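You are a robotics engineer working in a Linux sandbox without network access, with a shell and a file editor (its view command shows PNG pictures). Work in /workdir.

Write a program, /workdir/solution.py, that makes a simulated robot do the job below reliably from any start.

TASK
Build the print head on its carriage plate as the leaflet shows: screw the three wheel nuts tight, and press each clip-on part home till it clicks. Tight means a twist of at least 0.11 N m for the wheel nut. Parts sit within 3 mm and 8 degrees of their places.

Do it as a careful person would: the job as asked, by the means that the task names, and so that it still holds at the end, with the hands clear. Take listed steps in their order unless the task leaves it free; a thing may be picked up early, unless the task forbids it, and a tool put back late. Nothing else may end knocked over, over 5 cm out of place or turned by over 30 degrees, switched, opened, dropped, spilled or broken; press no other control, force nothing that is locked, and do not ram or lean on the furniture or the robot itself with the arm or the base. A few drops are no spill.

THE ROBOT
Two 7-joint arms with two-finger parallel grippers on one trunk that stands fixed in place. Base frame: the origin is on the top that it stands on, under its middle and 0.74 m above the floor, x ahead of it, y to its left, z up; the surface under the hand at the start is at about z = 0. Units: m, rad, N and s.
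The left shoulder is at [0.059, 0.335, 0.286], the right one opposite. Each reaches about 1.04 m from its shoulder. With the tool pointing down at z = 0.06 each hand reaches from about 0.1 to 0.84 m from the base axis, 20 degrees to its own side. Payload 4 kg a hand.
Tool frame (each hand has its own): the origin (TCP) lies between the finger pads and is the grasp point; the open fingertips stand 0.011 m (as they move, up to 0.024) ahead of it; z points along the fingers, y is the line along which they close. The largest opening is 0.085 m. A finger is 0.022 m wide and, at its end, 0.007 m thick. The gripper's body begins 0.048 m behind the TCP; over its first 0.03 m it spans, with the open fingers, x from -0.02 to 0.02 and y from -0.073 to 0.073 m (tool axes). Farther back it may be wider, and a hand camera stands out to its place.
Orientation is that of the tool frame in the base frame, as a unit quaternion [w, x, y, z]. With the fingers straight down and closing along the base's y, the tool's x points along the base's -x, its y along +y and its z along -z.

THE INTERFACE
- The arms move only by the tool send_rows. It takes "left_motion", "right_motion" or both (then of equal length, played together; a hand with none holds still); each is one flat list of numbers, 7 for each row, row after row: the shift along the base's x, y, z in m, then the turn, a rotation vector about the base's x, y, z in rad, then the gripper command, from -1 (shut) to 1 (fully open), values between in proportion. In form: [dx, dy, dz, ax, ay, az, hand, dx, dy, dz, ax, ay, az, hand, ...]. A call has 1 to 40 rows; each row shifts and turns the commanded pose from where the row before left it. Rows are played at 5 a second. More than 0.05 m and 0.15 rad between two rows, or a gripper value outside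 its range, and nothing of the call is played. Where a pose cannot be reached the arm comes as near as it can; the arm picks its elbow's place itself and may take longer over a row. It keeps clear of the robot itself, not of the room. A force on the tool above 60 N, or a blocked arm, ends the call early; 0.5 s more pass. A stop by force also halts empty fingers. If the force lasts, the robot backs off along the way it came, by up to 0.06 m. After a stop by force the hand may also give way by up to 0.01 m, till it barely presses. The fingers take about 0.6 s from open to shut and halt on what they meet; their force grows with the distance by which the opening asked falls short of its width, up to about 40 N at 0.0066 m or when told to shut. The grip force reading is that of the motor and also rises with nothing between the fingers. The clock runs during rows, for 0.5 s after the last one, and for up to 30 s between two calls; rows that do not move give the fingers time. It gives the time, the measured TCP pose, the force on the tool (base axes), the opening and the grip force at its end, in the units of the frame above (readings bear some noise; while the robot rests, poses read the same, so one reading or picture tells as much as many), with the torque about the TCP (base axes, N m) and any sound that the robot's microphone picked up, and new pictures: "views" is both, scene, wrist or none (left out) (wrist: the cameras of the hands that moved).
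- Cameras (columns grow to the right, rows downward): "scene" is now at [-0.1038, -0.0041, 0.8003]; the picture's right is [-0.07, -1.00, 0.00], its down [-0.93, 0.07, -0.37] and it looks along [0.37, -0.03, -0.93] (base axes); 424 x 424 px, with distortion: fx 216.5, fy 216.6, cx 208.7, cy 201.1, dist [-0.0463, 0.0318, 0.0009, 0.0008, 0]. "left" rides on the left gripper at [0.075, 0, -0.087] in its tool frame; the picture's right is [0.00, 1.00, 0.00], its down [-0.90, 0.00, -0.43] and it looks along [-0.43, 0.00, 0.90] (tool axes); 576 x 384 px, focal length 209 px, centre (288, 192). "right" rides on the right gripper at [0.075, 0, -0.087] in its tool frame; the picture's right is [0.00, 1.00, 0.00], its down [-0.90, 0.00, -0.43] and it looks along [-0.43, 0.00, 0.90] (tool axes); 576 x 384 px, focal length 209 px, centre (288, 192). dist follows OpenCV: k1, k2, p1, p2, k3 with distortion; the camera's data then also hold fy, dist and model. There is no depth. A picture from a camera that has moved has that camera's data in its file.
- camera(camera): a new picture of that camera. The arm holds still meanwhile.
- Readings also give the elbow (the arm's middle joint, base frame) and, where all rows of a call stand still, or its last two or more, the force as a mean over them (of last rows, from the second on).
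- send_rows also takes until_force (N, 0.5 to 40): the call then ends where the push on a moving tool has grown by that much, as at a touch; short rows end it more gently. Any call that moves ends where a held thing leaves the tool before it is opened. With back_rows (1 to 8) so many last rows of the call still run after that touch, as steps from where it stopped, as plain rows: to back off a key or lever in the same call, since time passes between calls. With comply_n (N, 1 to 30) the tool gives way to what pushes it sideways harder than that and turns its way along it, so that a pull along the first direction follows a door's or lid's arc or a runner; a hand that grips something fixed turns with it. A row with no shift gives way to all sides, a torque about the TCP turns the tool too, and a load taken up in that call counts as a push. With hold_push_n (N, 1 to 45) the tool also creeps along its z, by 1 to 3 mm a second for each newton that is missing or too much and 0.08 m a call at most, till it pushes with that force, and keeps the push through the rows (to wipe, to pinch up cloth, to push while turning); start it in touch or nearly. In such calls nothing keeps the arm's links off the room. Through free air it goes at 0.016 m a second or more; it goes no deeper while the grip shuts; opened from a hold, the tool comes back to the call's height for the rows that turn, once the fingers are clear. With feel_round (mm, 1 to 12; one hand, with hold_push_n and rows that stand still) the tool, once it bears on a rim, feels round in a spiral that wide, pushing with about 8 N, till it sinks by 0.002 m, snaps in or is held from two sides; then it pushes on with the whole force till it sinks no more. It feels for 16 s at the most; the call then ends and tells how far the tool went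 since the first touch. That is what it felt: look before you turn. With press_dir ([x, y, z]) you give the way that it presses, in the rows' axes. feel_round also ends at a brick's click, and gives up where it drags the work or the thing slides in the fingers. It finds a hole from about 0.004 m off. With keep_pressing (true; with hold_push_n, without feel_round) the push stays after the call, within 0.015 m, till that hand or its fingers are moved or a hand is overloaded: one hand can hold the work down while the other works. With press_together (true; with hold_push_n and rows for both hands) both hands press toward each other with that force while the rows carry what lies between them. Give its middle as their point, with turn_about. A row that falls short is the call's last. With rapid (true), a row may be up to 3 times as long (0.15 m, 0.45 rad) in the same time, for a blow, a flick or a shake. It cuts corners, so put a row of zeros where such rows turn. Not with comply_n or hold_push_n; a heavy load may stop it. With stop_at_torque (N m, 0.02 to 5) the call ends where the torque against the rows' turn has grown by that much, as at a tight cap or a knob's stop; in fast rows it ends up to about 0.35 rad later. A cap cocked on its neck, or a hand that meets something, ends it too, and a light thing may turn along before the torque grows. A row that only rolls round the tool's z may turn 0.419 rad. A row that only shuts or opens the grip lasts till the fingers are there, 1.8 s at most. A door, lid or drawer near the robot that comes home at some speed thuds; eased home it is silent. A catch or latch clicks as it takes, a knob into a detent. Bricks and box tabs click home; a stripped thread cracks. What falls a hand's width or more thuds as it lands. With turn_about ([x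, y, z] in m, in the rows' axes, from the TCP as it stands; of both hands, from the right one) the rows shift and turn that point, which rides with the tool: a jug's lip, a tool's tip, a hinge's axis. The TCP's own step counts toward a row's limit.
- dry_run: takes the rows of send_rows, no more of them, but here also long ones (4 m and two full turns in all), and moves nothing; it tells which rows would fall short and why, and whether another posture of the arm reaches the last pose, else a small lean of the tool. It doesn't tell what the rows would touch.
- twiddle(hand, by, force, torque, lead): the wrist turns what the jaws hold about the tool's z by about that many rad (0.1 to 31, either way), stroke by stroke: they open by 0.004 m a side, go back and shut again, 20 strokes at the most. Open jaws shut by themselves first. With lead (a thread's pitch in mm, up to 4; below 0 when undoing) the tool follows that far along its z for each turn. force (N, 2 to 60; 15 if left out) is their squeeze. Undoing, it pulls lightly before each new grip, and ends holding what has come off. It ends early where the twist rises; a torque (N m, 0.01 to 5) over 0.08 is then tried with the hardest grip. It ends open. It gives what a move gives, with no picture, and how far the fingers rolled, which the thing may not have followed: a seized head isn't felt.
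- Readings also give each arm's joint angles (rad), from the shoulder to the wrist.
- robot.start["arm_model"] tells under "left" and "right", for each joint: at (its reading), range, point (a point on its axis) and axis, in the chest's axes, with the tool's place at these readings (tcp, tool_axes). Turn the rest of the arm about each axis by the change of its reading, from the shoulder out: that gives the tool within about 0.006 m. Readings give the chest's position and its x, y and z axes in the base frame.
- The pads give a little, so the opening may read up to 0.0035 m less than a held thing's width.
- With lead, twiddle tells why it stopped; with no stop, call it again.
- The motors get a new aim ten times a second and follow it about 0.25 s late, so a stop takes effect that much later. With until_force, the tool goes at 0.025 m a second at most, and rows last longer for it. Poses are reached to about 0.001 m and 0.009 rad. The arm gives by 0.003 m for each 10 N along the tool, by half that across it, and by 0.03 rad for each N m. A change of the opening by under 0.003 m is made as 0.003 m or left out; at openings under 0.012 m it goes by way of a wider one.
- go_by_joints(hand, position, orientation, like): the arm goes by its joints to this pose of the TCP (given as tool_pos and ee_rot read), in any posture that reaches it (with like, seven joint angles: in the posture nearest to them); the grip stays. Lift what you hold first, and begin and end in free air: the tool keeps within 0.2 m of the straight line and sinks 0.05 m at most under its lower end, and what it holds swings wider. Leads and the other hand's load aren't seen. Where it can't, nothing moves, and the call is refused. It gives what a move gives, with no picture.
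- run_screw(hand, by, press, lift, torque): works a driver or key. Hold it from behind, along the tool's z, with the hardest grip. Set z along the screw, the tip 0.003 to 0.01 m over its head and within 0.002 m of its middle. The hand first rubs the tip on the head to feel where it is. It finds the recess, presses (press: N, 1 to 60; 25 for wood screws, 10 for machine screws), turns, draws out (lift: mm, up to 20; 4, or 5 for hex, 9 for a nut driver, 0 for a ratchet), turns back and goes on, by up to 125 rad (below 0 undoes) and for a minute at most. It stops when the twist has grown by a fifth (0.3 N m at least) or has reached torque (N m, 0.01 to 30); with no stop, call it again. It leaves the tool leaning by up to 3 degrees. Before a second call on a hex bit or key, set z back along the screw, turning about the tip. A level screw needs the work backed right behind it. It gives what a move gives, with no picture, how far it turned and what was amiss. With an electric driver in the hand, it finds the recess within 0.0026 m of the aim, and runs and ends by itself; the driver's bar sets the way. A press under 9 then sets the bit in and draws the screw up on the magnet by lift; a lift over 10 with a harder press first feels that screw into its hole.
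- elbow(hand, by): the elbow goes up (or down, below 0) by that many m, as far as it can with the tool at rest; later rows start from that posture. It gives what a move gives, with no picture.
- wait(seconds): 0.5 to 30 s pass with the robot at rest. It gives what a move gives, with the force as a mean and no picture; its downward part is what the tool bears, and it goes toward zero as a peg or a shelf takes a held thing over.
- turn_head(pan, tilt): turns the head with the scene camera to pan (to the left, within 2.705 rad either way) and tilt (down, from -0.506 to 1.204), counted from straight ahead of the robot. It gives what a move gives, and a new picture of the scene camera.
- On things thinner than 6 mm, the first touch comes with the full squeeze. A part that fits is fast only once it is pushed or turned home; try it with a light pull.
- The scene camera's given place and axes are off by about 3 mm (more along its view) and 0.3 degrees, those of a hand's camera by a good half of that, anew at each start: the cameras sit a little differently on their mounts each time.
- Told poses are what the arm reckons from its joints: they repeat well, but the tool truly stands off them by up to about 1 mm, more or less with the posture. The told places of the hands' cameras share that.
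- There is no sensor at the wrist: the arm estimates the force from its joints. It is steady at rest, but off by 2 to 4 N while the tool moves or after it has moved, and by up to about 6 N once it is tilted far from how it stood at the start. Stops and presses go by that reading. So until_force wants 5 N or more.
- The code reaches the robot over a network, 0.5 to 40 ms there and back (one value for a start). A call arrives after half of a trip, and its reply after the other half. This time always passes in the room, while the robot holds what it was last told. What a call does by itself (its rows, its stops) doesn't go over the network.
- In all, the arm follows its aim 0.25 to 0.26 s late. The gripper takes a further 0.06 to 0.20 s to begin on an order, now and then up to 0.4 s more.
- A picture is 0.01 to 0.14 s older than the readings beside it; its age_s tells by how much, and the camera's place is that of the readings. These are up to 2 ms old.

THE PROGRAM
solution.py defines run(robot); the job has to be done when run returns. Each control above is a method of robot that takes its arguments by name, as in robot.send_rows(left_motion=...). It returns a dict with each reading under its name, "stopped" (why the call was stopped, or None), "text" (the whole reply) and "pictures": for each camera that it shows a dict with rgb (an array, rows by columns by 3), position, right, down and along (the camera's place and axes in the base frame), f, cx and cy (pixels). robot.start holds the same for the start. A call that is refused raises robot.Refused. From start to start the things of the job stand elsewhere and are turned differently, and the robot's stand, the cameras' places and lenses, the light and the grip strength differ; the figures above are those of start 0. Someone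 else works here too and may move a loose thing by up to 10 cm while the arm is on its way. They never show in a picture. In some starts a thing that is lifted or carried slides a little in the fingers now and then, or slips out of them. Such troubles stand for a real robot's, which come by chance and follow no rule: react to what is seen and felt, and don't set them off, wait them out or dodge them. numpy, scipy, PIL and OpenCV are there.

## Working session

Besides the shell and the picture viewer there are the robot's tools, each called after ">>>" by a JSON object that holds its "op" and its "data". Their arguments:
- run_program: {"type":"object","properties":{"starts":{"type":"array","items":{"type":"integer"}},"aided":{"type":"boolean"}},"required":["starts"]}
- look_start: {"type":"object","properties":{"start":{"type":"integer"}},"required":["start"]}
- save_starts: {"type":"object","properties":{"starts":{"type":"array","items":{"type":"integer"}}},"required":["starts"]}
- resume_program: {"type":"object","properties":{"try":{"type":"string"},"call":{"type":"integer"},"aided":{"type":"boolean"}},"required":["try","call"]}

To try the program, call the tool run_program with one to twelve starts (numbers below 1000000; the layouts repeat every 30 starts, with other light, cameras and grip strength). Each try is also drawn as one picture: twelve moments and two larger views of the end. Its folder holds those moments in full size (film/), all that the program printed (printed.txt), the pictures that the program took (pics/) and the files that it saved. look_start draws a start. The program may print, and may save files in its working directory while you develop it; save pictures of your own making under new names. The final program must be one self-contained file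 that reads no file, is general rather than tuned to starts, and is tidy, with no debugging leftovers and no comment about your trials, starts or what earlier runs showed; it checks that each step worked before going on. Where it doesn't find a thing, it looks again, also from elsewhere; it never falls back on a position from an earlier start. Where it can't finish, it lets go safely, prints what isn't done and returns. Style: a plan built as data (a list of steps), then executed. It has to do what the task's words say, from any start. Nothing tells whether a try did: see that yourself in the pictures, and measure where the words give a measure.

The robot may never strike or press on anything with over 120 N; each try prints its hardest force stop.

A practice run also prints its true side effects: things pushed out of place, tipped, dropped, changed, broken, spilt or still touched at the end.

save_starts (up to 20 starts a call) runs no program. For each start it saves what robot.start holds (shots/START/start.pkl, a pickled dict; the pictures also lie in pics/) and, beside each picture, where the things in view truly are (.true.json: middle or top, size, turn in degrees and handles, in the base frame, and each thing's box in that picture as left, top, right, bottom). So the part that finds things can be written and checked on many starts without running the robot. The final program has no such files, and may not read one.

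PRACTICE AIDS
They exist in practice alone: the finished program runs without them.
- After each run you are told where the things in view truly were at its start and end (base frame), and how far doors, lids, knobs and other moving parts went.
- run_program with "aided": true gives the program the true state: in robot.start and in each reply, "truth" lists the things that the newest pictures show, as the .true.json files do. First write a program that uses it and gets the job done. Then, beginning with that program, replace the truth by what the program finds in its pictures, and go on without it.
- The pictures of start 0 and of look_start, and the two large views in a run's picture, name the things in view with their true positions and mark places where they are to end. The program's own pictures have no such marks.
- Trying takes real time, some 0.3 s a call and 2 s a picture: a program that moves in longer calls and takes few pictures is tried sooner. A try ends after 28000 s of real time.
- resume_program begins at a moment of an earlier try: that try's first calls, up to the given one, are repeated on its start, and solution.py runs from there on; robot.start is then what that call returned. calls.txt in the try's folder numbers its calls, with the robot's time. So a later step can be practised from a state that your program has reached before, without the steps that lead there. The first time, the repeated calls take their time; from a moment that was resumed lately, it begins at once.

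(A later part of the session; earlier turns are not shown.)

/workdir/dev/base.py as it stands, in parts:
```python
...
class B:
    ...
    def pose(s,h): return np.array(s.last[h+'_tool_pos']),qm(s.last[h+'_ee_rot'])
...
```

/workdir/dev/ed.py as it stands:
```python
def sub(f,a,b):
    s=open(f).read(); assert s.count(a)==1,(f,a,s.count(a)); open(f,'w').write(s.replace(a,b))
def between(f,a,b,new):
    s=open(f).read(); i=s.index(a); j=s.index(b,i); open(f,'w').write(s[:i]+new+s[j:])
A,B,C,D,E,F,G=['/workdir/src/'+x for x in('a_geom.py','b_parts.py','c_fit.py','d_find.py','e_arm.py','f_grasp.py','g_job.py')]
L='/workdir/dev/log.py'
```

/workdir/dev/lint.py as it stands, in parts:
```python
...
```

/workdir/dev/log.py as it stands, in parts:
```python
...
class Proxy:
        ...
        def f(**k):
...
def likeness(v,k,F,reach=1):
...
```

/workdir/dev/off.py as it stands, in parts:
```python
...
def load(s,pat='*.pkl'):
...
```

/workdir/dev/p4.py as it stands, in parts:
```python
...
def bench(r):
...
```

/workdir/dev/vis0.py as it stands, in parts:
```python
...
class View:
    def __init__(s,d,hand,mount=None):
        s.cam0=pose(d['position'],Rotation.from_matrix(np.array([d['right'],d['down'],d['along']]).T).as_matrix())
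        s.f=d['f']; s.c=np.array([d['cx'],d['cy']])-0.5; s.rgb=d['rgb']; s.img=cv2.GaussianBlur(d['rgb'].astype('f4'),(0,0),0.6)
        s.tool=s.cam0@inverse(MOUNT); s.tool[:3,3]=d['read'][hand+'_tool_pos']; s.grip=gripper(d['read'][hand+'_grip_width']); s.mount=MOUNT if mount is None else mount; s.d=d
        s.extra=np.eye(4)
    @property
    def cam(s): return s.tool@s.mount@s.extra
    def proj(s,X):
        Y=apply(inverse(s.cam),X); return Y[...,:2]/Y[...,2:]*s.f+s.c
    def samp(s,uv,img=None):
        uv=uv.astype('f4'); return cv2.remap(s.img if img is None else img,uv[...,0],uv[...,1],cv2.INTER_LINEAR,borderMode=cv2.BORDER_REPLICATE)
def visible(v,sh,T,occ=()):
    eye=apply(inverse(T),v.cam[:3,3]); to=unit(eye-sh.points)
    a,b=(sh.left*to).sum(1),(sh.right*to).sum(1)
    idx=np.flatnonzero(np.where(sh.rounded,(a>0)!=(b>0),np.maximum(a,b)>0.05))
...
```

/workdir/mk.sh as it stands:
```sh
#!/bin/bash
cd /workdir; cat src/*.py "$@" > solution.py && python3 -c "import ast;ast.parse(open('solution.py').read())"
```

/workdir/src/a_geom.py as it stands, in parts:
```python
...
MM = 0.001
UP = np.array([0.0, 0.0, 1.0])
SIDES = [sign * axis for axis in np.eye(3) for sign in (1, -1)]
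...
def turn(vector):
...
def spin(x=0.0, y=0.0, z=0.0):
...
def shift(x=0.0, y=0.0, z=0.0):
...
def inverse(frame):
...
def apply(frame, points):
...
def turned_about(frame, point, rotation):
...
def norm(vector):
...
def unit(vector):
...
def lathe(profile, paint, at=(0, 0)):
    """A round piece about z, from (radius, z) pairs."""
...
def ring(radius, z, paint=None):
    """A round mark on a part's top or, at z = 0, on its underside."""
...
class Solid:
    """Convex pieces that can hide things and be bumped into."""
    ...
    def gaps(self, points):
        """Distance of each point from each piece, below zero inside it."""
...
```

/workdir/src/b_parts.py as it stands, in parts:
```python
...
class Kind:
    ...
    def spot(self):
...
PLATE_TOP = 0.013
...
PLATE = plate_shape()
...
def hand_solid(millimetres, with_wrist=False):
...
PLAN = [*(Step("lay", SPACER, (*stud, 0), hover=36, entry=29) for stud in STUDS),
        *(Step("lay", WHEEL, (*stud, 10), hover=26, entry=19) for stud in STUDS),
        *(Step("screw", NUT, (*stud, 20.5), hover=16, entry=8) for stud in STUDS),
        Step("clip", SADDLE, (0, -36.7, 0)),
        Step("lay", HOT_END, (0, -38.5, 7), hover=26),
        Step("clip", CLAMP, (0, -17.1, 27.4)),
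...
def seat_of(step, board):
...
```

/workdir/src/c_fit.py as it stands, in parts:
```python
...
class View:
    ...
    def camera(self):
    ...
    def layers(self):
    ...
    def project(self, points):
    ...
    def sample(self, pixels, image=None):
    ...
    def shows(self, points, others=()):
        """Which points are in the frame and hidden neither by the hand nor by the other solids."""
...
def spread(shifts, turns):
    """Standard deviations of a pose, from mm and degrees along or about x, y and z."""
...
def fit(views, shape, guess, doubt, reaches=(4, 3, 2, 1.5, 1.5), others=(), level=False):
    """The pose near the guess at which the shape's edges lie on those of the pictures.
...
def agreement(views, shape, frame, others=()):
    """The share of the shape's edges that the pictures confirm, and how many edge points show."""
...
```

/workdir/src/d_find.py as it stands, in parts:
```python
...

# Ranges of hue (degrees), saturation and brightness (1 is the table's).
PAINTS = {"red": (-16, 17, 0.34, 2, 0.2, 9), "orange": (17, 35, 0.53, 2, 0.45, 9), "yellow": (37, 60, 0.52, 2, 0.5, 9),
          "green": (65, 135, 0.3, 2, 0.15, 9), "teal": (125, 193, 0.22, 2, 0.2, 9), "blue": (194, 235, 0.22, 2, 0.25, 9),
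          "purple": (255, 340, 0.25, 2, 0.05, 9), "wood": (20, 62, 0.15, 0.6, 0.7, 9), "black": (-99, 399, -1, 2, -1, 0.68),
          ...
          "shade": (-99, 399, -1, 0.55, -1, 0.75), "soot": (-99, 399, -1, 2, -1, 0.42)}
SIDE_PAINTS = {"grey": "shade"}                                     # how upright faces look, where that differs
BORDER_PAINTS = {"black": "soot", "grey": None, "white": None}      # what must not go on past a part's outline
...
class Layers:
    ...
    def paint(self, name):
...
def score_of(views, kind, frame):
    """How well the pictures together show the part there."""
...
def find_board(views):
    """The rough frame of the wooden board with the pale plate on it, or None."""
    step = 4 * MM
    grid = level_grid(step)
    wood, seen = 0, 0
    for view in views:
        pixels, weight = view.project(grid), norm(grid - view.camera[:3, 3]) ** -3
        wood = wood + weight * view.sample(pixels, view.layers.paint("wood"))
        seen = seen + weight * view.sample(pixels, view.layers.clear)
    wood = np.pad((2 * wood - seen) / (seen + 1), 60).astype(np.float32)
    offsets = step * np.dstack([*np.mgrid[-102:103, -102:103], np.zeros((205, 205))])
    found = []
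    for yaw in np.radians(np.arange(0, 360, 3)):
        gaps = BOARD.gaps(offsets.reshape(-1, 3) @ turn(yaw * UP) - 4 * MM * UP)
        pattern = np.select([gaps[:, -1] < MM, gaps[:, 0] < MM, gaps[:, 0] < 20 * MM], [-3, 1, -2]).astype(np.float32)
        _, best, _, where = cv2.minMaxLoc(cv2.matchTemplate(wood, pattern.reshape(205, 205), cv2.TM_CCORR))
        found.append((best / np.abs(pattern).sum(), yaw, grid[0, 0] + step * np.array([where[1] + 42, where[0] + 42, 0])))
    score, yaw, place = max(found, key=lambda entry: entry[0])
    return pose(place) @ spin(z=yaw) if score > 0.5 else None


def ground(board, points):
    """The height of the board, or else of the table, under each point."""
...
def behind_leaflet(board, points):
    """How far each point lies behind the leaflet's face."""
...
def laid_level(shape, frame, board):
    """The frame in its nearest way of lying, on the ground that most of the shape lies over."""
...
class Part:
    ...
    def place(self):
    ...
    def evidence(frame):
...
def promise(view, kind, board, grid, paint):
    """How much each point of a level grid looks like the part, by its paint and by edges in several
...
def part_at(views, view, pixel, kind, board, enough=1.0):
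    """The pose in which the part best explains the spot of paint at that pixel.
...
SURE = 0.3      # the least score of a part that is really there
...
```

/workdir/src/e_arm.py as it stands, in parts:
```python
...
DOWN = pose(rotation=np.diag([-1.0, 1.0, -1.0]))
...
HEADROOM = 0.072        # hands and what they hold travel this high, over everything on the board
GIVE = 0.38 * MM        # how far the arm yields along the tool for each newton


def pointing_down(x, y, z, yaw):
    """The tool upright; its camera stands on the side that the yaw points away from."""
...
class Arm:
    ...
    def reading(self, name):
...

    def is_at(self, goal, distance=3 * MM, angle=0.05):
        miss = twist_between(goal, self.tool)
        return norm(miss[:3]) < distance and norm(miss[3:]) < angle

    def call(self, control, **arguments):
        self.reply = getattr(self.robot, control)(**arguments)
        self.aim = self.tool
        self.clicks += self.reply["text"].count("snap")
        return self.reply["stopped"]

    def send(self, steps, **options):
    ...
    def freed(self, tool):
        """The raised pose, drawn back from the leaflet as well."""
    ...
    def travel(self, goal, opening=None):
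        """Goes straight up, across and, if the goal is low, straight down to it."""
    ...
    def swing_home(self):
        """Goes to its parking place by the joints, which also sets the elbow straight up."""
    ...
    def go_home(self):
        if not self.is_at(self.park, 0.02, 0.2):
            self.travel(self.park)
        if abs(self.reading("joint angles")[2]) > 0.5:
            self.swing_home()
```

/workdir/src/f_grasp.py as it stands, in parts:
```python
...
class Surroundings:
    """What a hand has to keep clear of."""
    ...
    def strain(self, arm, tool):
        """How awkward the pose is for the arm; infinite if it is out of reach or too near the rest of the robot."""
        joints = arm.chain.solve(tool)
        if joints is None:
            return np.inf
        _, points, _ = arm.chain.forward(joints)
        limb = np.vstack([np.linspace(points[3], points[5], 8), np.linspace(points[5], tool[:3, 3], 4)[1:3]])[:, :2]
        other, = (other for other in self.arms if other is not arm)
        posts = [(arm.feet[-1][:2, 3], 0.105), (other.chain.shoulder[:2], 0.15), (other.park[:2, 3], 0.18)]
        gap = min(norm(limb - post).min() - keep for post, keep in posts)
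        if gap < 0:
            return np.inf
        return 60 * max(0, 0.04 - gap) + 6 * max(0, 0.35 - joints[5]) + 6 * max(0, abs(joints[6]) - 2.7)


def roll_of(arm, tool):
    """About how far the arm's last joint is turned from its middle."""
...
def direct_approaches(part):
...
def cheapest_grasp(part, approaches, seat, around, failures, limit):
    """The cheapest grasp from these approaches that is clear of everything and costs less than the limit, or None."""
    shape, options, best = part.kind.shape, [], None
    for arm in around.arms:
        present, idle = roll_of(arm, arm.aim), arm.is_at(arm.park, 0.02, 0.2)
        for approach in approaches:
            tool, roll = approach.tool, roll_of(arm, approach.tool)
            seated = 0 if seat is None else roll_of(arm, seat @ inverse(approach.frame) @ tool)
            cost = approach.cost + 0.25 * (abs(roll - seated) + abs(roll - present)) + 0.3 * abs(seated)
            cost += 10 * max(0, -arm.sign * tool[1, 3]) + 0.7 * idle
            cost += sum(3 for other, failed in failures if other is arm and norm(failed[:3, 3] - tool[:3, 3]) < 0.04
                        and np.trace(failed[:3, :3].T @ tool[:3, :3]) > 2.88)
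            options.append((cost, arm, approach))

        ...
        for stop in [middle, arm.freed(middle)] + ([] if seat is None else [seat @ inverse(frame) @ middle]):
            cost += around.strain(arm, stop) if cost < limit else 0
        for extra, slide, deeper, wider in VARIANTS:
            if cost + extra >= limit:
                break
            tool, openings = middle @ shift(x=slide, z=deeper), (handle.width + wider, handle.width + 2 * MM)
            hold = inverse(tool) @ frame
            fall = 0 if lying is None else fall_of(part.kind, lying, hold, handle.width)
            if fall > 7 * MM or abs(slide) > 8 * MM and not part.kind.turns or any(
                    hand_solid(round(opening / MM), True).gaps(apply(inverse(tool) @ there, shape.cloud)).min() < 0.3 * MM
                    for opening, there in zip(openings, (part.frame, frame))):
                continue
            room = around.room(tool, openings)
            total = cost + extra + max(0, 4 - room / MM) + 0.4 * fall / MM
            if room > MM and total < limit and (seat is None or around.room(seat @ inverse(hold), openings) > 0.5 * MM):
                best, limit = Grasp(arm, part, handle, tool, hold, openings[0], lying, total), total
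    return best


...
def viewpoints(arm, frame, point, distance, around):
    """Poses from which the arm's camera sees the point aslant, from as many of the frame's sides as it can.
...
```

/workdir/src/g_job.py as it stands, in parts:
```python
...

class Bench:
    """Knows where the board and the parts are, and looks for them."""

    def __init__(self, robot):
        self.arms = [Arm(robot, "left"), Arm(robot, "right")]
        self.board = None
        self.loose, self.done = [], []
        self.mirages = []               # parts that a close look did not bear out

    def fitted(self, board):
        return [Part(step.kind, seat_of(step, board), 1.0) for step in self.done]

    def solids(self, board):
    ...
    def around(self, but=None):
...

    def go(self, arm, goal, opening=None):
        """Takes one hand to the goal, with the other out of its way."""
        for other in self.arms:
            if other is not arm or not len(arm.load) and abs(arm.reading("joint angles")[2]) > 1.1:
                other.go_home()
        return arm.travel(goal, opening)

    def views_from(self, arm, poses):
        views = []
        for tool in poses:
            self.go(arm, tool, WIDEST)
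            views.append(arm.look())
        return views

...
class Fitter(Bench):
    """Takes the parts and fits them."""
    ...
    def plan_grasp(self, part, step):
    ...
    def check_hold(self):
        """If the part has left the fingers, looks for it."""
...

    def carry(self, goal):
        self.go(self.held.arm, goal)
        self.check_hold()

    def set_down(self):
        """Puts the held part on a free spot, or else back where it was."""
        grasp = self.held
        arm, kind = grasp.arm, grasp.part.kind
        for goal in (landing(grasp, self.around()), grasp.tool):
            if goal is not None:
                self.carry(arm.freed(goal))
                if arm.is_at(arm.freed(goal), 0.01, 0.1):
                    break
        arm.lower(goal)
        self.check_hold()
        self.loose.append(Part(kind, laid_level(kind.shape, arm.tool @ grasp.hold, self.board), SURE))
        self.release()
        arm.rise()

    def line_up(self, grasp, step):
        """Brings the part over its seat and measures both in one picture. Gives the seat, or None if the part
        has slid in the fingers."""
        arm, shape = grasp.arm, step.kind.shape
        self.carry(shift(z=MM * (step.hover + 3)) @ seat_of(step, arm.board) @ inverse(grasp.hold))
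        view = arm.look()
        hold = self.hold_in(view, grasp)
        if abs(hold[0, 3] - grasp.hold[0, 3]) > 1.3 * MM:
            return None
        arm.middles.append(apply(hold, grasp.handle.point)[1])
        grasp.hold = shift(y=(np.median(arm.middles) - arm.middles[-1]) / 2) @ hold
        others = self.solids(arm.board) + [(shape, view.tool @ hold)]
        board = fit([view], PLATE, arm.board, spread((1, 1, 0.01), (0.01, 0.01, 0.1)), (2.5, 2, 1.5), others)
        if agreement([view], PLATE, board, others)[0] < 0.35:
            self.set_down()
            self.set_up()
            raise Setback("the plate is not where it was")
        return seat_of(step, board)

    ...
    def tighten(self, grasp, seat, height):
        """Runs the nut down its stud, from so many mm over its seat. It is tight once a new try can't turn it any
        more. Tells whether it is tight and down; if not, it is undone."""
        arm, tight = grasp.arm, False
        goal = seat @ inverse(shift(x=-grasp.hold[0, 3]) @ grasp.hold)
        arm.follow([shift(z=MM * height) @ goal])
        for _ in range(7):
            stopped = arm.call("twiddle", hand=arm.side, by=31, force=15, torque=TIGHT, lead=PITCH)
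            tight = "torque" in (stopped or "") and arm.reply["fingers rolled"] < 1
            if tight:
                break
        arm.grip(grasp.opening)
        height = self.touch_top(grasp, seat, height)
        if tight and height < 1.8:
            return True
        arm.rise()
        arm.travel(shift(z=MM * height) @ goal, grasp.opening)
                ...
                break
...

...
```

```bash
cd /workdir; export OPENBLAS_NUM_THREADS=1; cat > dev/e1.py <<'E'
exec(open('/workdir/dev/ed.py').read())
sub(F,'''        gap = min(norm(limb - post).min() - keep for post, keep in posts)
''','''        gap = min(limb[:, 0].min() - 0.02, *(norm(limb - post).min() - keep for post, keep in posts))
''')
sub(E,'''        self.reply = getattr(self.robot, control)(**arguments)
        self.aim = self.tool
        self.clicks += self.reply["text"].count("snap")
        return self.reply["stopped"]
''','''        """Uses one of the robot's controls; tells why it stopped early, or None."""
        self.reply = getattr(self.robot, control)(**arguments)
        self.aim = self.tool
        self.clicks += self.reply["text"].count("snap")
        return self.reply["stopped"] or (OUT_OF_REACH if OUT_OF_REACH in self.reply["text"] else None)
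''')
sub(E,'''for each newton
''','''for each newton
OUT_OF_REACH = "out of reach"
''')
sub(E,'''        if not self.is_at(self.park, 0.02, 0.2):
            self.travel(self.park)
        if abs(self.reading("joint angles")[2]) > 0.5:
            self.swing_home()
''','''        stopped = None if self.is_parked else self.travel(self.park)
        if stopped == OUT_OF_REACH or self.elbow_lean > 0.5:
            self.swing_home()
''')
sub(E,'''    def is_at(self''','''    @property
    def elbow_lean(self):
        return abs(self.reading("joint angles")[2])

    @property
    def is_parked(self):
        return self.is_at(self.park, 0.02, 0.2)

    def is_at(self''')
sub(F,'''        present, idle = roll_of(arm, arm.aim), arm.is_at(arm.park, 0.02, 0.2)
''','''        present, idle = roll_of(arm, arm.aim), arm.is_parked
''')
between(G,'    def go(self','    def views_from','''    def go(self, arm, goal, opening=None):
        """Takes one hand to the goal, with the other out of its way. An empty hand that has no way there sets out
        anew from its parking place."""
        empty = not len(arm.load)
        for other in self.arms:
            if other is not arm or empty and arm.elbow_lean > 1.1:
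                other.go_home()
        if arm.travel(goal, opening) == OUT_OF_REACH and empty:
            arm.go_home()
            arm.travel(goal, opening)

''')
between(G,'    def carry(self','    def set_down','''    def carry(self, goal):
        """Tells whether the hand has come to the goal with its part."""
        self.go(self.held.arm, goal)
        self.check_hold()
        return self.held.arm.is_at(goal, 0.01, 0.1)

''')
sub(G,'''            if goal is not None:
                self.carry(arm.freed(goal))
                if arm.is_at(arm.freed(goal), 0.01, 0.1):
                    break
''','''            if goal is not None and self.carry(arm.freed(goal)):
                break
''')
sub(G,'''Gives the seat, or None if the part
        has slid in the fingers."""''','''Gives the seat, or None if the arm
        can't get there or the part has slid in the fingers."""''')
sub(G,'''        self.carry(shift(z=MM * (step.hover + 3)) @ seat_of(step, arm.board) @ inverse(grasp.hold))
''','''        if not self.carry(shift(z=MM * (step.hover + 3)) @ seat_of(step, arm.board) @ inverse(grasp.hold)):
            return None
''')
sub(G,'if tight and height < 1.8:','if tight and abs(height) < 1.8:')
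E
python3 dev/e1.py; grep -h "touch_top" runs/0{17,18,19,20}*/log.txt -A1 | grep -B1 tightened | grep touch_top | awk '{print $NF}' | sort -n | sed -n '1,3p;$p' | tr '\n' ' '; cat > dev/p5.py <<'E'
exec(open('/workdir/dev/p4.py').read())
b=bench('020_start91') if 0 else None
R=pickle.load(open('/workdir/runs/019_start61/calls.pkl','rb'))[0]
class Rb: start=R; Refused=Exception
b=Fitter(Rb); b.board=shift(0.268,0.055,PLATE_TOP)@spin(z=-np.pi/2); b.detour=5
for a in b.arms: a.board=b.board; a.aim=a.park
A=b.around()
for st in (PLAN[11],PLAN[10]):
  for x in (0.02,0.06,0.1):
    row=[]
    for y in np.arange(-0.25,0.26,0.05):
        k=st.kind; F=laid_level(k.shape,shift(x,y,0)@spin(z=0.7+9*y),b.board); p=Part(k,F,1)
        if min(norm(p.place[:2]-f[:2,3]) for f in b.arms[0].feet)<0.06+k.shape.radius: row.append('    -    '); continue
        g=b.plan_grasp(p,st)
        row.append('%d%d %-6s'%(*[len(viewpoints(a,p.frame,p.place,0.075,A)) for a in b.arms],(g.arm.side[0]+'%.0f'%g.cost) if g else 'X'))
    print(k.name[:5],'%.2f'%x,*row,flush=True)
E
time python3 dev/p5.py
```

```text
-1.7 -1.51 -1.39 -0.28 clamp 0.02 04 X      34 r7     44 r11    44 r9         -         -         -     44 l7     44 r13    42 l8     40 X     
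clamp 0.06 14 X      44 r7     44 r8     44 r8         -         -         -     44 l7     44 l10    44 l8     42 l12   
clamp 0.10 34 r8     44 r7     44 r6     44 r7     44 r7     44 l7     44 l7     44 l6     44 l7     44 l8     43 l8    
hot e 0.02     -     24 r7     44 r11    44 r9         -         -         -     44 l7     44 r13    42 l8         -    
hot e 0.06     -     44 r7     44 r7     44 r8         -         -         -     44 l6     44 l10    44 l7         -    
hot e 0.10     -     44 r6     44 r6     44 r7     44 r7     44 l6     44 l6     44 l6     44 l7     44 l7         -    
real	0m30.294s
user	0m30.021s
sys	0m0.144s
```

```bash
cd /workdir; export OPENBLAS_NUM_THREADS=1; cat > dev/e1.py <<'E'
exec(open('/workdir/dev/ed.py').read())
sub(G,'if tight and abs(height) < 1.8:','if tight and -4 < height < 1.8:')
sub(F,'''        gap = min(limb[:, 0].min() - 0.02, *(norm(limb - post).min() - keep for post, keep in posts))
''','''        gap = min(norm(limb - post).min() - keep for post, keep in posts)
''')
sub(F,'''        return 60 * max(0, 0.04 - gap) + 6 * max(0, 0.35 - joints[5]) + 6 * max(0, abs(joints[6]) - 2.7)
''','''        behind = limb[:, 0].min() < 0.03        # the way there leads close past the head's column
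        return 60 * max(0, 0.04 - gap) + 6 * max(0, 0.35 - joints[5]) + 6 * max(0, abs(joints[6]) - 2.7) + 6 * behind
''')
E
python3 dev/e1.py; python3 dev/p5.py; cat src/*.py | awk 'length>120{print length": "$0}' | cut -c1-150
```

```text
clamp 0.02 04 r21    34 r7     44 r11    44 r9         -         -         -     44 l7     44 r13    42 l8     40 l20   
clamp 0.06 14 X      44 r7     44 r8     44 r8         -         -         -     44 l7     44 l10    44 l8     42 l12   
clamp 0.10 34 r8     44 r7     44 r6     44 r7     44 r7     44 l7     44 l7     44 l6     44 l7     44 l8     43 l8    
hot e 0.02     -     24 r7     44 r11    44 r9         -         -         -     44 l7     44 r13    42 l8         -    
hot e 0.06     -     44 r7     44 r7     44 r8         -         -         -     44 l6     44 l10    44 l7         -    
hot e 0.10     -     44 r6     44 r6     44 r7     44 r7     44 l6     44 l6     44 l6     44 l7     44 l7         -    
130:     [lathe([(10.3, 6), (10.3, 14)], "blue"), lathe([(6, 0), (6, 6)], "blue")], [ring(2.6, 14, "hollow"), ring(3.5, 0, "hollow")]),
122: COLUMN = Solid([lathe([(50, 0), (50, 330)], "robot"), lathe([(62, 0), (62, 12)], "robot")])     # under an arm or the head
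121:           "green": (65, 135, 0.3, 2, 0.15, 9), "teal": (125, 193, 0.22, 2, 0.2, 9), "blue": (194, 235, 0.22, 2, 0.25, 9),
124:           "purple": (255, 340, 0.25, 2, 0.05, 9), "wood": (20, 62, 0.15, 0.6, 0.7, 9), "black": (-99, 399, -1, 2, -1, 0.68),
127:           "white": (-99, 399, -1, 0.27, 0.7, 9), "metal": (-99, 399, -1, 0.33, 0.4, 9), "grey": (-99, 399, -1, 0.2, 0.72, 1.5),
130: PATCH_COLOURS = np.array([(0, 0, 0), (1, 1, 0), (1, 0, 1), (0, 1, 1), (1, 0, 0), (0, 1, 0), (0, 0, 1), (1, 1, 1)] * 2, np.float32)
122:         line, aside = end + MM * np.arange(-2, 1.1, 0.5)[:, None] * unit(end), 1.2 * MM * np.cross(mark.normal, unit(end))
122:         found.append((best / np.abs(pattern).sum(), yaw, grid[0, 0] + step * np.array([where[1] + 42, where[0] + 42, 0])))
124:     frame = turned_about(frame, apply(frame, shape.middle), turn(unit(np.cross(upward, UP)) * np.arccos(min(1, upward[2]))))
141:         return other.kind.shape.gaps(apply(inverse(other.frame), self.place[None])).min() < 4 * MM or norm(self.place - other.place) < 9 * MM
128:     frame = max([frame, *(frame @ twin for twin in kind.twins)], key=lambda frame: evidence(frame) + 0.45 * (frame[2, 2] > 0.7))
134:     score, frame = max(((score_of(views, kind, option) - oddness, option) for option, oddness in options), key=lambda entry: entry[0])
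122:     _, x, y = np.linalg.lstsq(np.c_[np.ones(len(offsets)), offsets[:, :2]], ground(board, point + offsets), rcond=None)[0]
127:         strengths, weights = np.moveaxis([promise(view, kind, board, grid, paint) for view, paint in zip(views, paints)], 1, 0)
126:     """The part, fitted freely to the pictures. It scores less if nothing is near to bear it, or if it cuts into something."""
131:         return view.sample(view.project(point + 0.3 * kind.shape.radius * np.array([SIDES])), view.layers.paint(kind.paint)).mean()
124:     near = sorted((view for view in views if view.shows(point[None])[0]), key=lambda view: norm(view.camera[:3, 3] - point))
123:     found += [part_at(views, view, view.project(spot), kind, board, enough) for view in views if view.shows(spot[None])[0]]
122:         self.tool = pose(np.array(model["tcp"]) + chest, Rotation.from_matrix(np.array(model["tool_axes"]).T).as_matrix())
123:         joints[6] = np.arctan2(axes[1, 0] - axes[0, 1], axes[0, 0] + axes[1, 1]) * np.sign(self.axes[6] @ self.tool[:3, 2])
122:         self.feet = [pose((chest + point) * (1 - UP)) for point in (*(model["point"][0] for model in models.values()), 0)]
124:         return pose(-self.board[:3, 1] * max(0, behind_leaflet(self.board, apply(tool, self.corners)).max() + 0.012)) @ tool
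122:                     hand_solid(round(opening / MM), True).gaps(apply(inverse(tool) @ there, shape.cloud)).min() < 0.3 * MM
122:     direct = None if seat is None else cheapest_grasp(part, list(direct_approaches(part)), seat, around, failures, np.inf)
124:             tool = arm.freed(pose(point, turn(tilt) @ turn((yaw + aside) * UP)) @ DOWN @ shift(x=0.025, z=-distance - back))
121:     return [pointing_down(0.34, 0.36 * side, 0.17, np.pi) @ spin(y=-0.35), pointing_down(0.42, 0.36 * side, 0.17, np.pi),
126:         return Surroundings(self.board, self.arms, [part for part in self.loose + self.fitted(self.board) if part is not but])
127:             close = self.views_from(arm, [pointing_down(*board[:2, 3], 0.1 + 0.02 * abs(k), np.pi - arm.sign * (1.5 * k + 0.6))
128:         return [(PLATE, board)] + self.solids(board) + [(part.kind.shape, part.frame) for part in self.loose if part is not but]
128:         for more in rounds + [partial(self.survey, 0), self.plate_views, partial(self.survey, 0.7), partial(self.survey, -0.7)]:
124:         if plain and likeness(view, kind, frame, 2)[0] < SURE / 2 and agreement([view], kind.shape, frame, others)[0] < 0.4:
126:         return inverse(view.tool) @ fit([view], grasp.part.kind.shape, view.tool @ grasp.hold, spread((1.5, 1.5, 0.05), 0.05))
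```

```bash
cd /workdir; export OPENBLAS_NUM_THREADS=1; cp -r src src_v5; cat > dev/e1.py <<'E'
exec(open('/workdir/dev/ed.py').read())
sub(B,'''"blue")], [ring(2.6, 14''','''"blue")],
    [ring(2.6, 14''')
sub(B,'''COLUMN = Solid([lathe([(50, 0), (50, 330)], "robot"), lathe([(62, 0), (62, 12)], "robot")])     # under an arm or the head''',
'''# One of these bears each arm, and one the head.
COLUMN = Solid([lathe([(50, 0), (50, 330)], "robot"), lathe([(62, 0), (62, 12)], "robot")])''')
between(D,'PAINTS = {"red"','SIDE_PAINTS','''ANY_HUE = (-99, 399)
PAINTS = {"red": (-16, 17, 0.34, 2, 0.2, 9), "orange": (17, 35, 0.53, 2, 0.45, 9), "yellow": (37, 60, 0.52, 2, 0.5, 9),
          "green": (65, 135, 0.3, 2, 0.15, 9), "teal": (125, 193, 0.22, 2, 0.2, 9),
          "blue": (194, 235, 0.22, 2, 0.25, 9), "purple": (255, 340, 0.25, 2, 0.05, 9),
          "wood": (20, 62, 0.15, 0.6, 0.7, 9), "white": (*ANY_HUE, -1, 0.27, 0.7, 9),
          "metal": (*ANY_HUE, -1, 0.33, 0.4, 9), "grey": (*ANY_HUE, -1, 0.2, 0.72, 1.5),
          "shade": (*ANY_HUE, -1, 0.55, -1, 0.75), "black": (*ANY_HUE, -1, 2, -1, 0.68),
          "soot": (*ANY_HUE, -1, 2, -1, 0.42)}
''')
sub(D,'# Ranges of hue (degrees), saturation and brightness (1 is the table\'s).\nANY_HUE = (-99, 399)\n','ANY_HUE = (-99, 399)\n# Ranges of hue (degrees), saturation and brightness (1 is the table\'s).\n')
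sub(D,'''PATCH_COLOURS = np.array([(0, 0, 0), (1, 1, 0), (1, 0, 1), (0, 1, 1), (1, 0, 0), (0, 1, 0), (0, 0, 1), (1, 1, 1)] * 2, np.float32)''',
'''PATCH_COLOURS = np.float32([(0, 0, 0), (1, 1, 0), (1, 0, 1), (0, 1, 1), (1, 0, 0), (0, 1, 0), (0, 0, 1), (1, 1, 1)] * 2)''')
sub(D,'''        line, aside = end + MM * np.arange(-2, 1.1, 0.5)[:, None] * unit(end), 1.2 * MM * np.cross(mark.normal, unit(end))''',
'''        line = end + MM * np.arange(-2, 1.1, 0.5)[:, None] * unit(end)
        aside = 1.2 * MM * np.cross(mark.normal, unit(end))''')
sub(D,'''        _, best, _, where = cv2.minMaxLoc(cv2.matchTemplate(wood, pattern.reshape(205, 205), cv2.TM_CCORR))
        found.append((best / np.abs(pattern).sum(), yaw, grid[0, 0] + step * np.array([where[1] + 42, where[0] + 42, 0])))''',
'''        _, best, _, (column, row) = cv2.minMaxLoc(cv2.matchTemplate(wood, pattern.reshape(205, 205), cv2.TM_CCORR))
        found.append((best / np.abs(pattern).sum(), yaw, grid[0, 0] + step * np.array([row + 42, column + 42, 0])))''')
sub(D,'''    frame = turned_about(frame, apply(frame, shape.middle), turn(unit(np.cross(upward, UP)) * np.arccos(min(1, upward[2]))))''',
'''    righting = turn(unit(np.cross(upward, UP)) * np.arccos(min(1, upward[2])))
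    frame = turned_about(frame, apply(frame, shape.middle), righting)''')
sub(D,'''        return other.kind.shape.gaps(apply(inverse(other.frame), self.place[None])).min() < 4 * MM or norm(self.place - other.place) < 9 * MM''',
'''        gap = other.kind.shape.gaps(apply(inverse(other.frame), self.place[None])).min()
        return gap < 4 * MM or norm(self.place - other.place) < 9 * MM''')
sub(D,'''    frame = max([frame, *(frame @ twin for twin in kind.twins)], key=lambda frame: evidence(frame) + 0.45 * (frame[2, 2] > 0.7))''',
'''    frames = [frame, *(frame @ twin for twin in kind.twins)]
    frame = max(frames, key=lambda frame: evidence(frame) + 0.45 * (frame[2, 2] > 0.7))''')
sub(D,'''    score, frame = max(((score_of(views, kind, option) - oddness, option) for option, oddness in options), key=lambda entry: entry[0])''',
'''    scored = [(score_of(views, kind, option) - oddness, option) for option, oddness in options]
    score, frame = max(scored, key=lambda entry: entry[0])''')
sub(D,'''    _, x, y = np.linalg.lstsq(np.c_[np.ones(len(offsets)), offsets[:, :2]], ground(board, point + offsets), rcond=None)[0]''',
'''    heights = ground(board, point + offsets)
    _, x, y = np.linalg.lstsq(np.c_[np.ones(len(offsets)), offsets[:, :2]], heights, rcond=None)[0]''')
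sub(D,'''        strengths, weights = np.moveaxis([promise(view, kind, board, grid, paint) for view, paint in zip(views, paints)], 1, 0)''',
'''        promises = [promise(view, kind, board, grid, paint) for view, paint in zip(views, paints)]
        strengths, weights = np.moveaxis(promises, 1, 0)''')
sub(D,'''It scores less if nothing is near to bear it, or if it cuts into something.''','''It scores less if nothing bears it, or if it cuts into something.''')
sub(D,'''        return view.sample(view.project(point + 0.3 * kind.shape.radius * np.array([SIDES])), view.layers.paint(kind.paint)).mean()''',
'''        pixels = view.project(point + 0.3 * kind.shape.radius * np.array([SIDES]))
        return view.sample(pixels, view.layers.paint(kind.paint)).mean()''')
sub(D,'''    near = sorted((view for view in views if view.shows(point[None])[0]), key=lambda view: norm(view.camera[:3, 3] - point))''',
'''    near = [view for view in views if view.shows(point[None])[0]]
    near.sort(key=lambda view: norm(view.camera[:3, 3] - point))''')
sub(D,'''    found += [part_at(views, view, view.project(spot), kind, board, enough) for view in views if view.shows(spot[None])[0]]''',
'''    found += [part_at(views, view, view.project(spot), kind, board, enough)
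              for view in views if view.shows(spot[None])[0]]''')
sub(E,'''        self.tool = pose(np.array(model["tcp"]) + chest, Rotation.from_matrix(np.array(model["tool_axes"]).T).as_matrix())''',
'''        rotation = Rotation.from_matrix(np.array(model["tool_axes"]).T).as_matrix()
        self.tool = pose(np.array(model["tcp"]) + chest, rotation)''')
sub(E,'''        joints[6] = np.arctan2(axes[1, 0] - axes[0, 1], axes[0, 0] + axes[1, 1]) * np.sign(self.axes[6] @ self.tool[:3, 2])''',
'''        roll = np.arctan2(axes[1, 0] - axes[0, 1], axes[0, 0] + axes[1, 1])
        joints[6] = roll * np.sign(self.axes[6] @ self.tool[:3, 2])''')
sub(E,'''        self.feet = [pose((chest + point) * (1 - UP)) for point in (*(model["point"][0] for model in models.values()), 0)]''',
'''        columns = [chest + model["point"][0] for model in models.values()] + [chest]
        self.feet = [pose(column * (1 - UP)) for column in columns]''')
sub(E,'''        return pose(-self.board[:3, 1] * max(0, behind_leaflet(self.board, apply(tool, self.corners)).max() + 0.012)) @ tool''',
'''        too_far = behind_leaflet(self.board, apply(tool, self.corners)).max() + 0.012
        return pose(-self.board[:3, 1] * max(0, too_far)) @ tool''')
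sub(F,'''            if fall > 7 * MM or abs(slide) > 8 * MM and not part.kind.turns or any(
                    hand_solid(round(opening / MM), True).gaps(apply(inverse(tool) @ there, shape.cloud)).min() < 0.3 * MM
                    for opening, there in zip(openings, (part.frame, frame))):
                continue''','''            gaps = (hand_solid(round(opening / MM), True).gaps(apply(inverse(tool) @ there, shape.cloud)).min()
                    for opening, there in zip(openings, (part.frame, frame)))
            if fall > 7 * MM or abs(slide) > 8 * MM and not part.kind.turns or any(gap < 0.3 * MM for gap in gaps):
                continue''')
sub(F,'''    direct = None if seat is None else cheapest_grasp(part, list(direct_approaches(part)), seat, around, failures, np.inf)
''','''    approaches = [] if seat is None else list(direct_approaches(part))
    direct = cheapest_grasp(part, approaches, seat, around, failures, np.inf)
''')
sub(F,'''            tool = arm.freed(pose(point, turn(tilt) @ turn((yaw + aside) * UP)) @ DOWN @ shift(x=0.025, z=-distance - back))''',
'''            facing = pose(point, turn(tilt) @ turn((yaw + aside) * UP)) @ DOWN
            tool = arm.freed(facing @ shift(x=0.025, z=-distance - back))''')
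between(G,'    return [pointing_down(0.34','\n\n\nclass Bench','''    return [pointing_down(0.34, 0.36 * side, 0.17, np.pi) @ spin(y=-0.35),
            pointing_down(0.42, 0.36 * side, 0.17, np.pi),
            pointing_down(0.42, 0.11 * side, 0.17, np.pi),
            pointing_down(0.24, 0.08 * side, 0.17, np.pi),
            pointing_down(0.16, -0.08 * side, 0.17, np.pi - side * np.pi / 2)]''')
sub(G,'''        return Surroundings(self.board, self.arms, [part for part in self.loose + self.fitted(self.board) if part is not but])''',
'''        parts = [part for part in self.loose + self.fitted(self.board) if part is not but]
        return Surroundings(self.board, self.arms, parts)''')
sub(G,'''            close = self.views_from(arm, [pointing_down(*board[:2, 3], 0.1 + 0.02 * abs(k), np.pi - arm.sign * (1.5 * k + 0.6))
                                          for k in (1, 0, -1)])''','''            close = self.views_from(arm, [pointing_down(*board[:2, 3], height, np.pi - arm.sign * yaw)
                                          for height, yaw in ((0.12, 2.1), (0.1, 0.6), (0.12, -0.9))])''')
sub(G,'''        return [(PLATE, board)] + self.solids(board) + [(part.kind.shape, part.frame) for part in self.loose if part is not but]''',
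'''        loose = [(part.kind.shape, part.frame) for part in self.loose if part is not but]
        return [(PLATE, board)] + self.solids(board) + loose''')
sub(G,'''        views = []
        for more in rounds + [partial(self.survey, 0), self.plate_views, partial(self.survey, 0.7), partial(self.survey, -0.7)]:''',
'''        rounds += [partial(self.survey, 0), self.plate_views, partial(self.survey, 0.7), partial(self.survey, -0.7)]
        views = []
        for more in rounds:''')
sub(G,'''        if plain and likeness(view, kind, frame, 2)[0] < SURE / 2 and agreement([view], kind.shape, frame, others)[0] < 0.4:
''','''        there = likeness(view, kind, frame, 2)[0] > SURE / 2 or agreement([view], kind.shape, frame, others)[0] > 0.4
        if plain and not there:
''')
sub(G,'''        return inverse(view.tool) @ fit([view], grasp.part.kind.shape, view.tool @ grasp.hold, spread((1.5, 1.5, 0.05), 0.05))''',
'''        frame = fit([view], grasp.part.kind.shape, view.tool @ grasp.hold, spread((1.5, 1.5, 0.05), 0.05))
        return inverse(view.tool) @ frame''')
E
python3 dev/e1.py; python3 dev/lint.py; python3 dev/p5.py | head -2; ./mk.sh dev/log.py
```

```text
once ['run', '__post_init__']
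1894 lines; >120: 0 max 120
clamp 0.02 04 r21    34 r7     44 r11    44 r9         -         -         -     44 l7     44 r13    42 l8     40 l20   
clamp 0.06 14 X      44 r7     44 r8     44 r8         -         -         -     44 l7     44 l10    44 l8     42 l12   Traceback (most recent call last):
  File "/workdir/dev/p5.py", line 16, in <module>
    print(k.name[:5],'%.2f'%x,*row,flush=True)
    ~~~~~^^^^^^^^^^^^^^^^^^^^^^^^^^^^^^^^^^^^^
BrokenPipeError: [Errno 32] Broken pipe
Exception ignored on flushing sys.stdout:
BrokenPipeError: [Errno 32] Broken pipe
```

```bash
cd /workdir; ls; ls runs | tail; cat mk.sh
```

```text
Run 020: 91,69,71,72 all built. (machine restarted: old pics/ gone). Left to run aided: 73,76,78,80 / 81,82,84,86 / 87
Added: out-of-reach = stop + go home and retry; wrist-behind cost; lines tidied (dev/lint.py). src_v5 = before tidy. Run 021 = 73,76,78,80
dev
geo.py
mk.sh
pics
row0a.png
row0b.png
row1a.png
row1b.png
row2a.png
row2b.png
runs
shots
solution.py
src
src_v1
src_v2
src_v3
src_v4
src_v5
start0
tab.py
v.png
v2.png
v3.png
v4.png
018_start67
018_start68
019_start61
019_start62
019_start65
019_start66
020_start69
020_start71
020_start72
020_start91
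#!/bin/bash
cd /workdir; cat src/*.py "$@" > solution.py && python3 -c "import ast;ast.parse(open('solution.py').read())"
```

```bash
cd /workdir; ./mk.sh dev/log.py; wc solution.py; df -h /workdir | tail -1; free -m
```

```text
  1971  12326 100558 solution.py
/dev/vda        252G  2.1G   80G   3% /
               total        used        free      shared  buff/cache   available
Mem:            3984         359        3452          13         393        3624
Swap:              0           0           0
```

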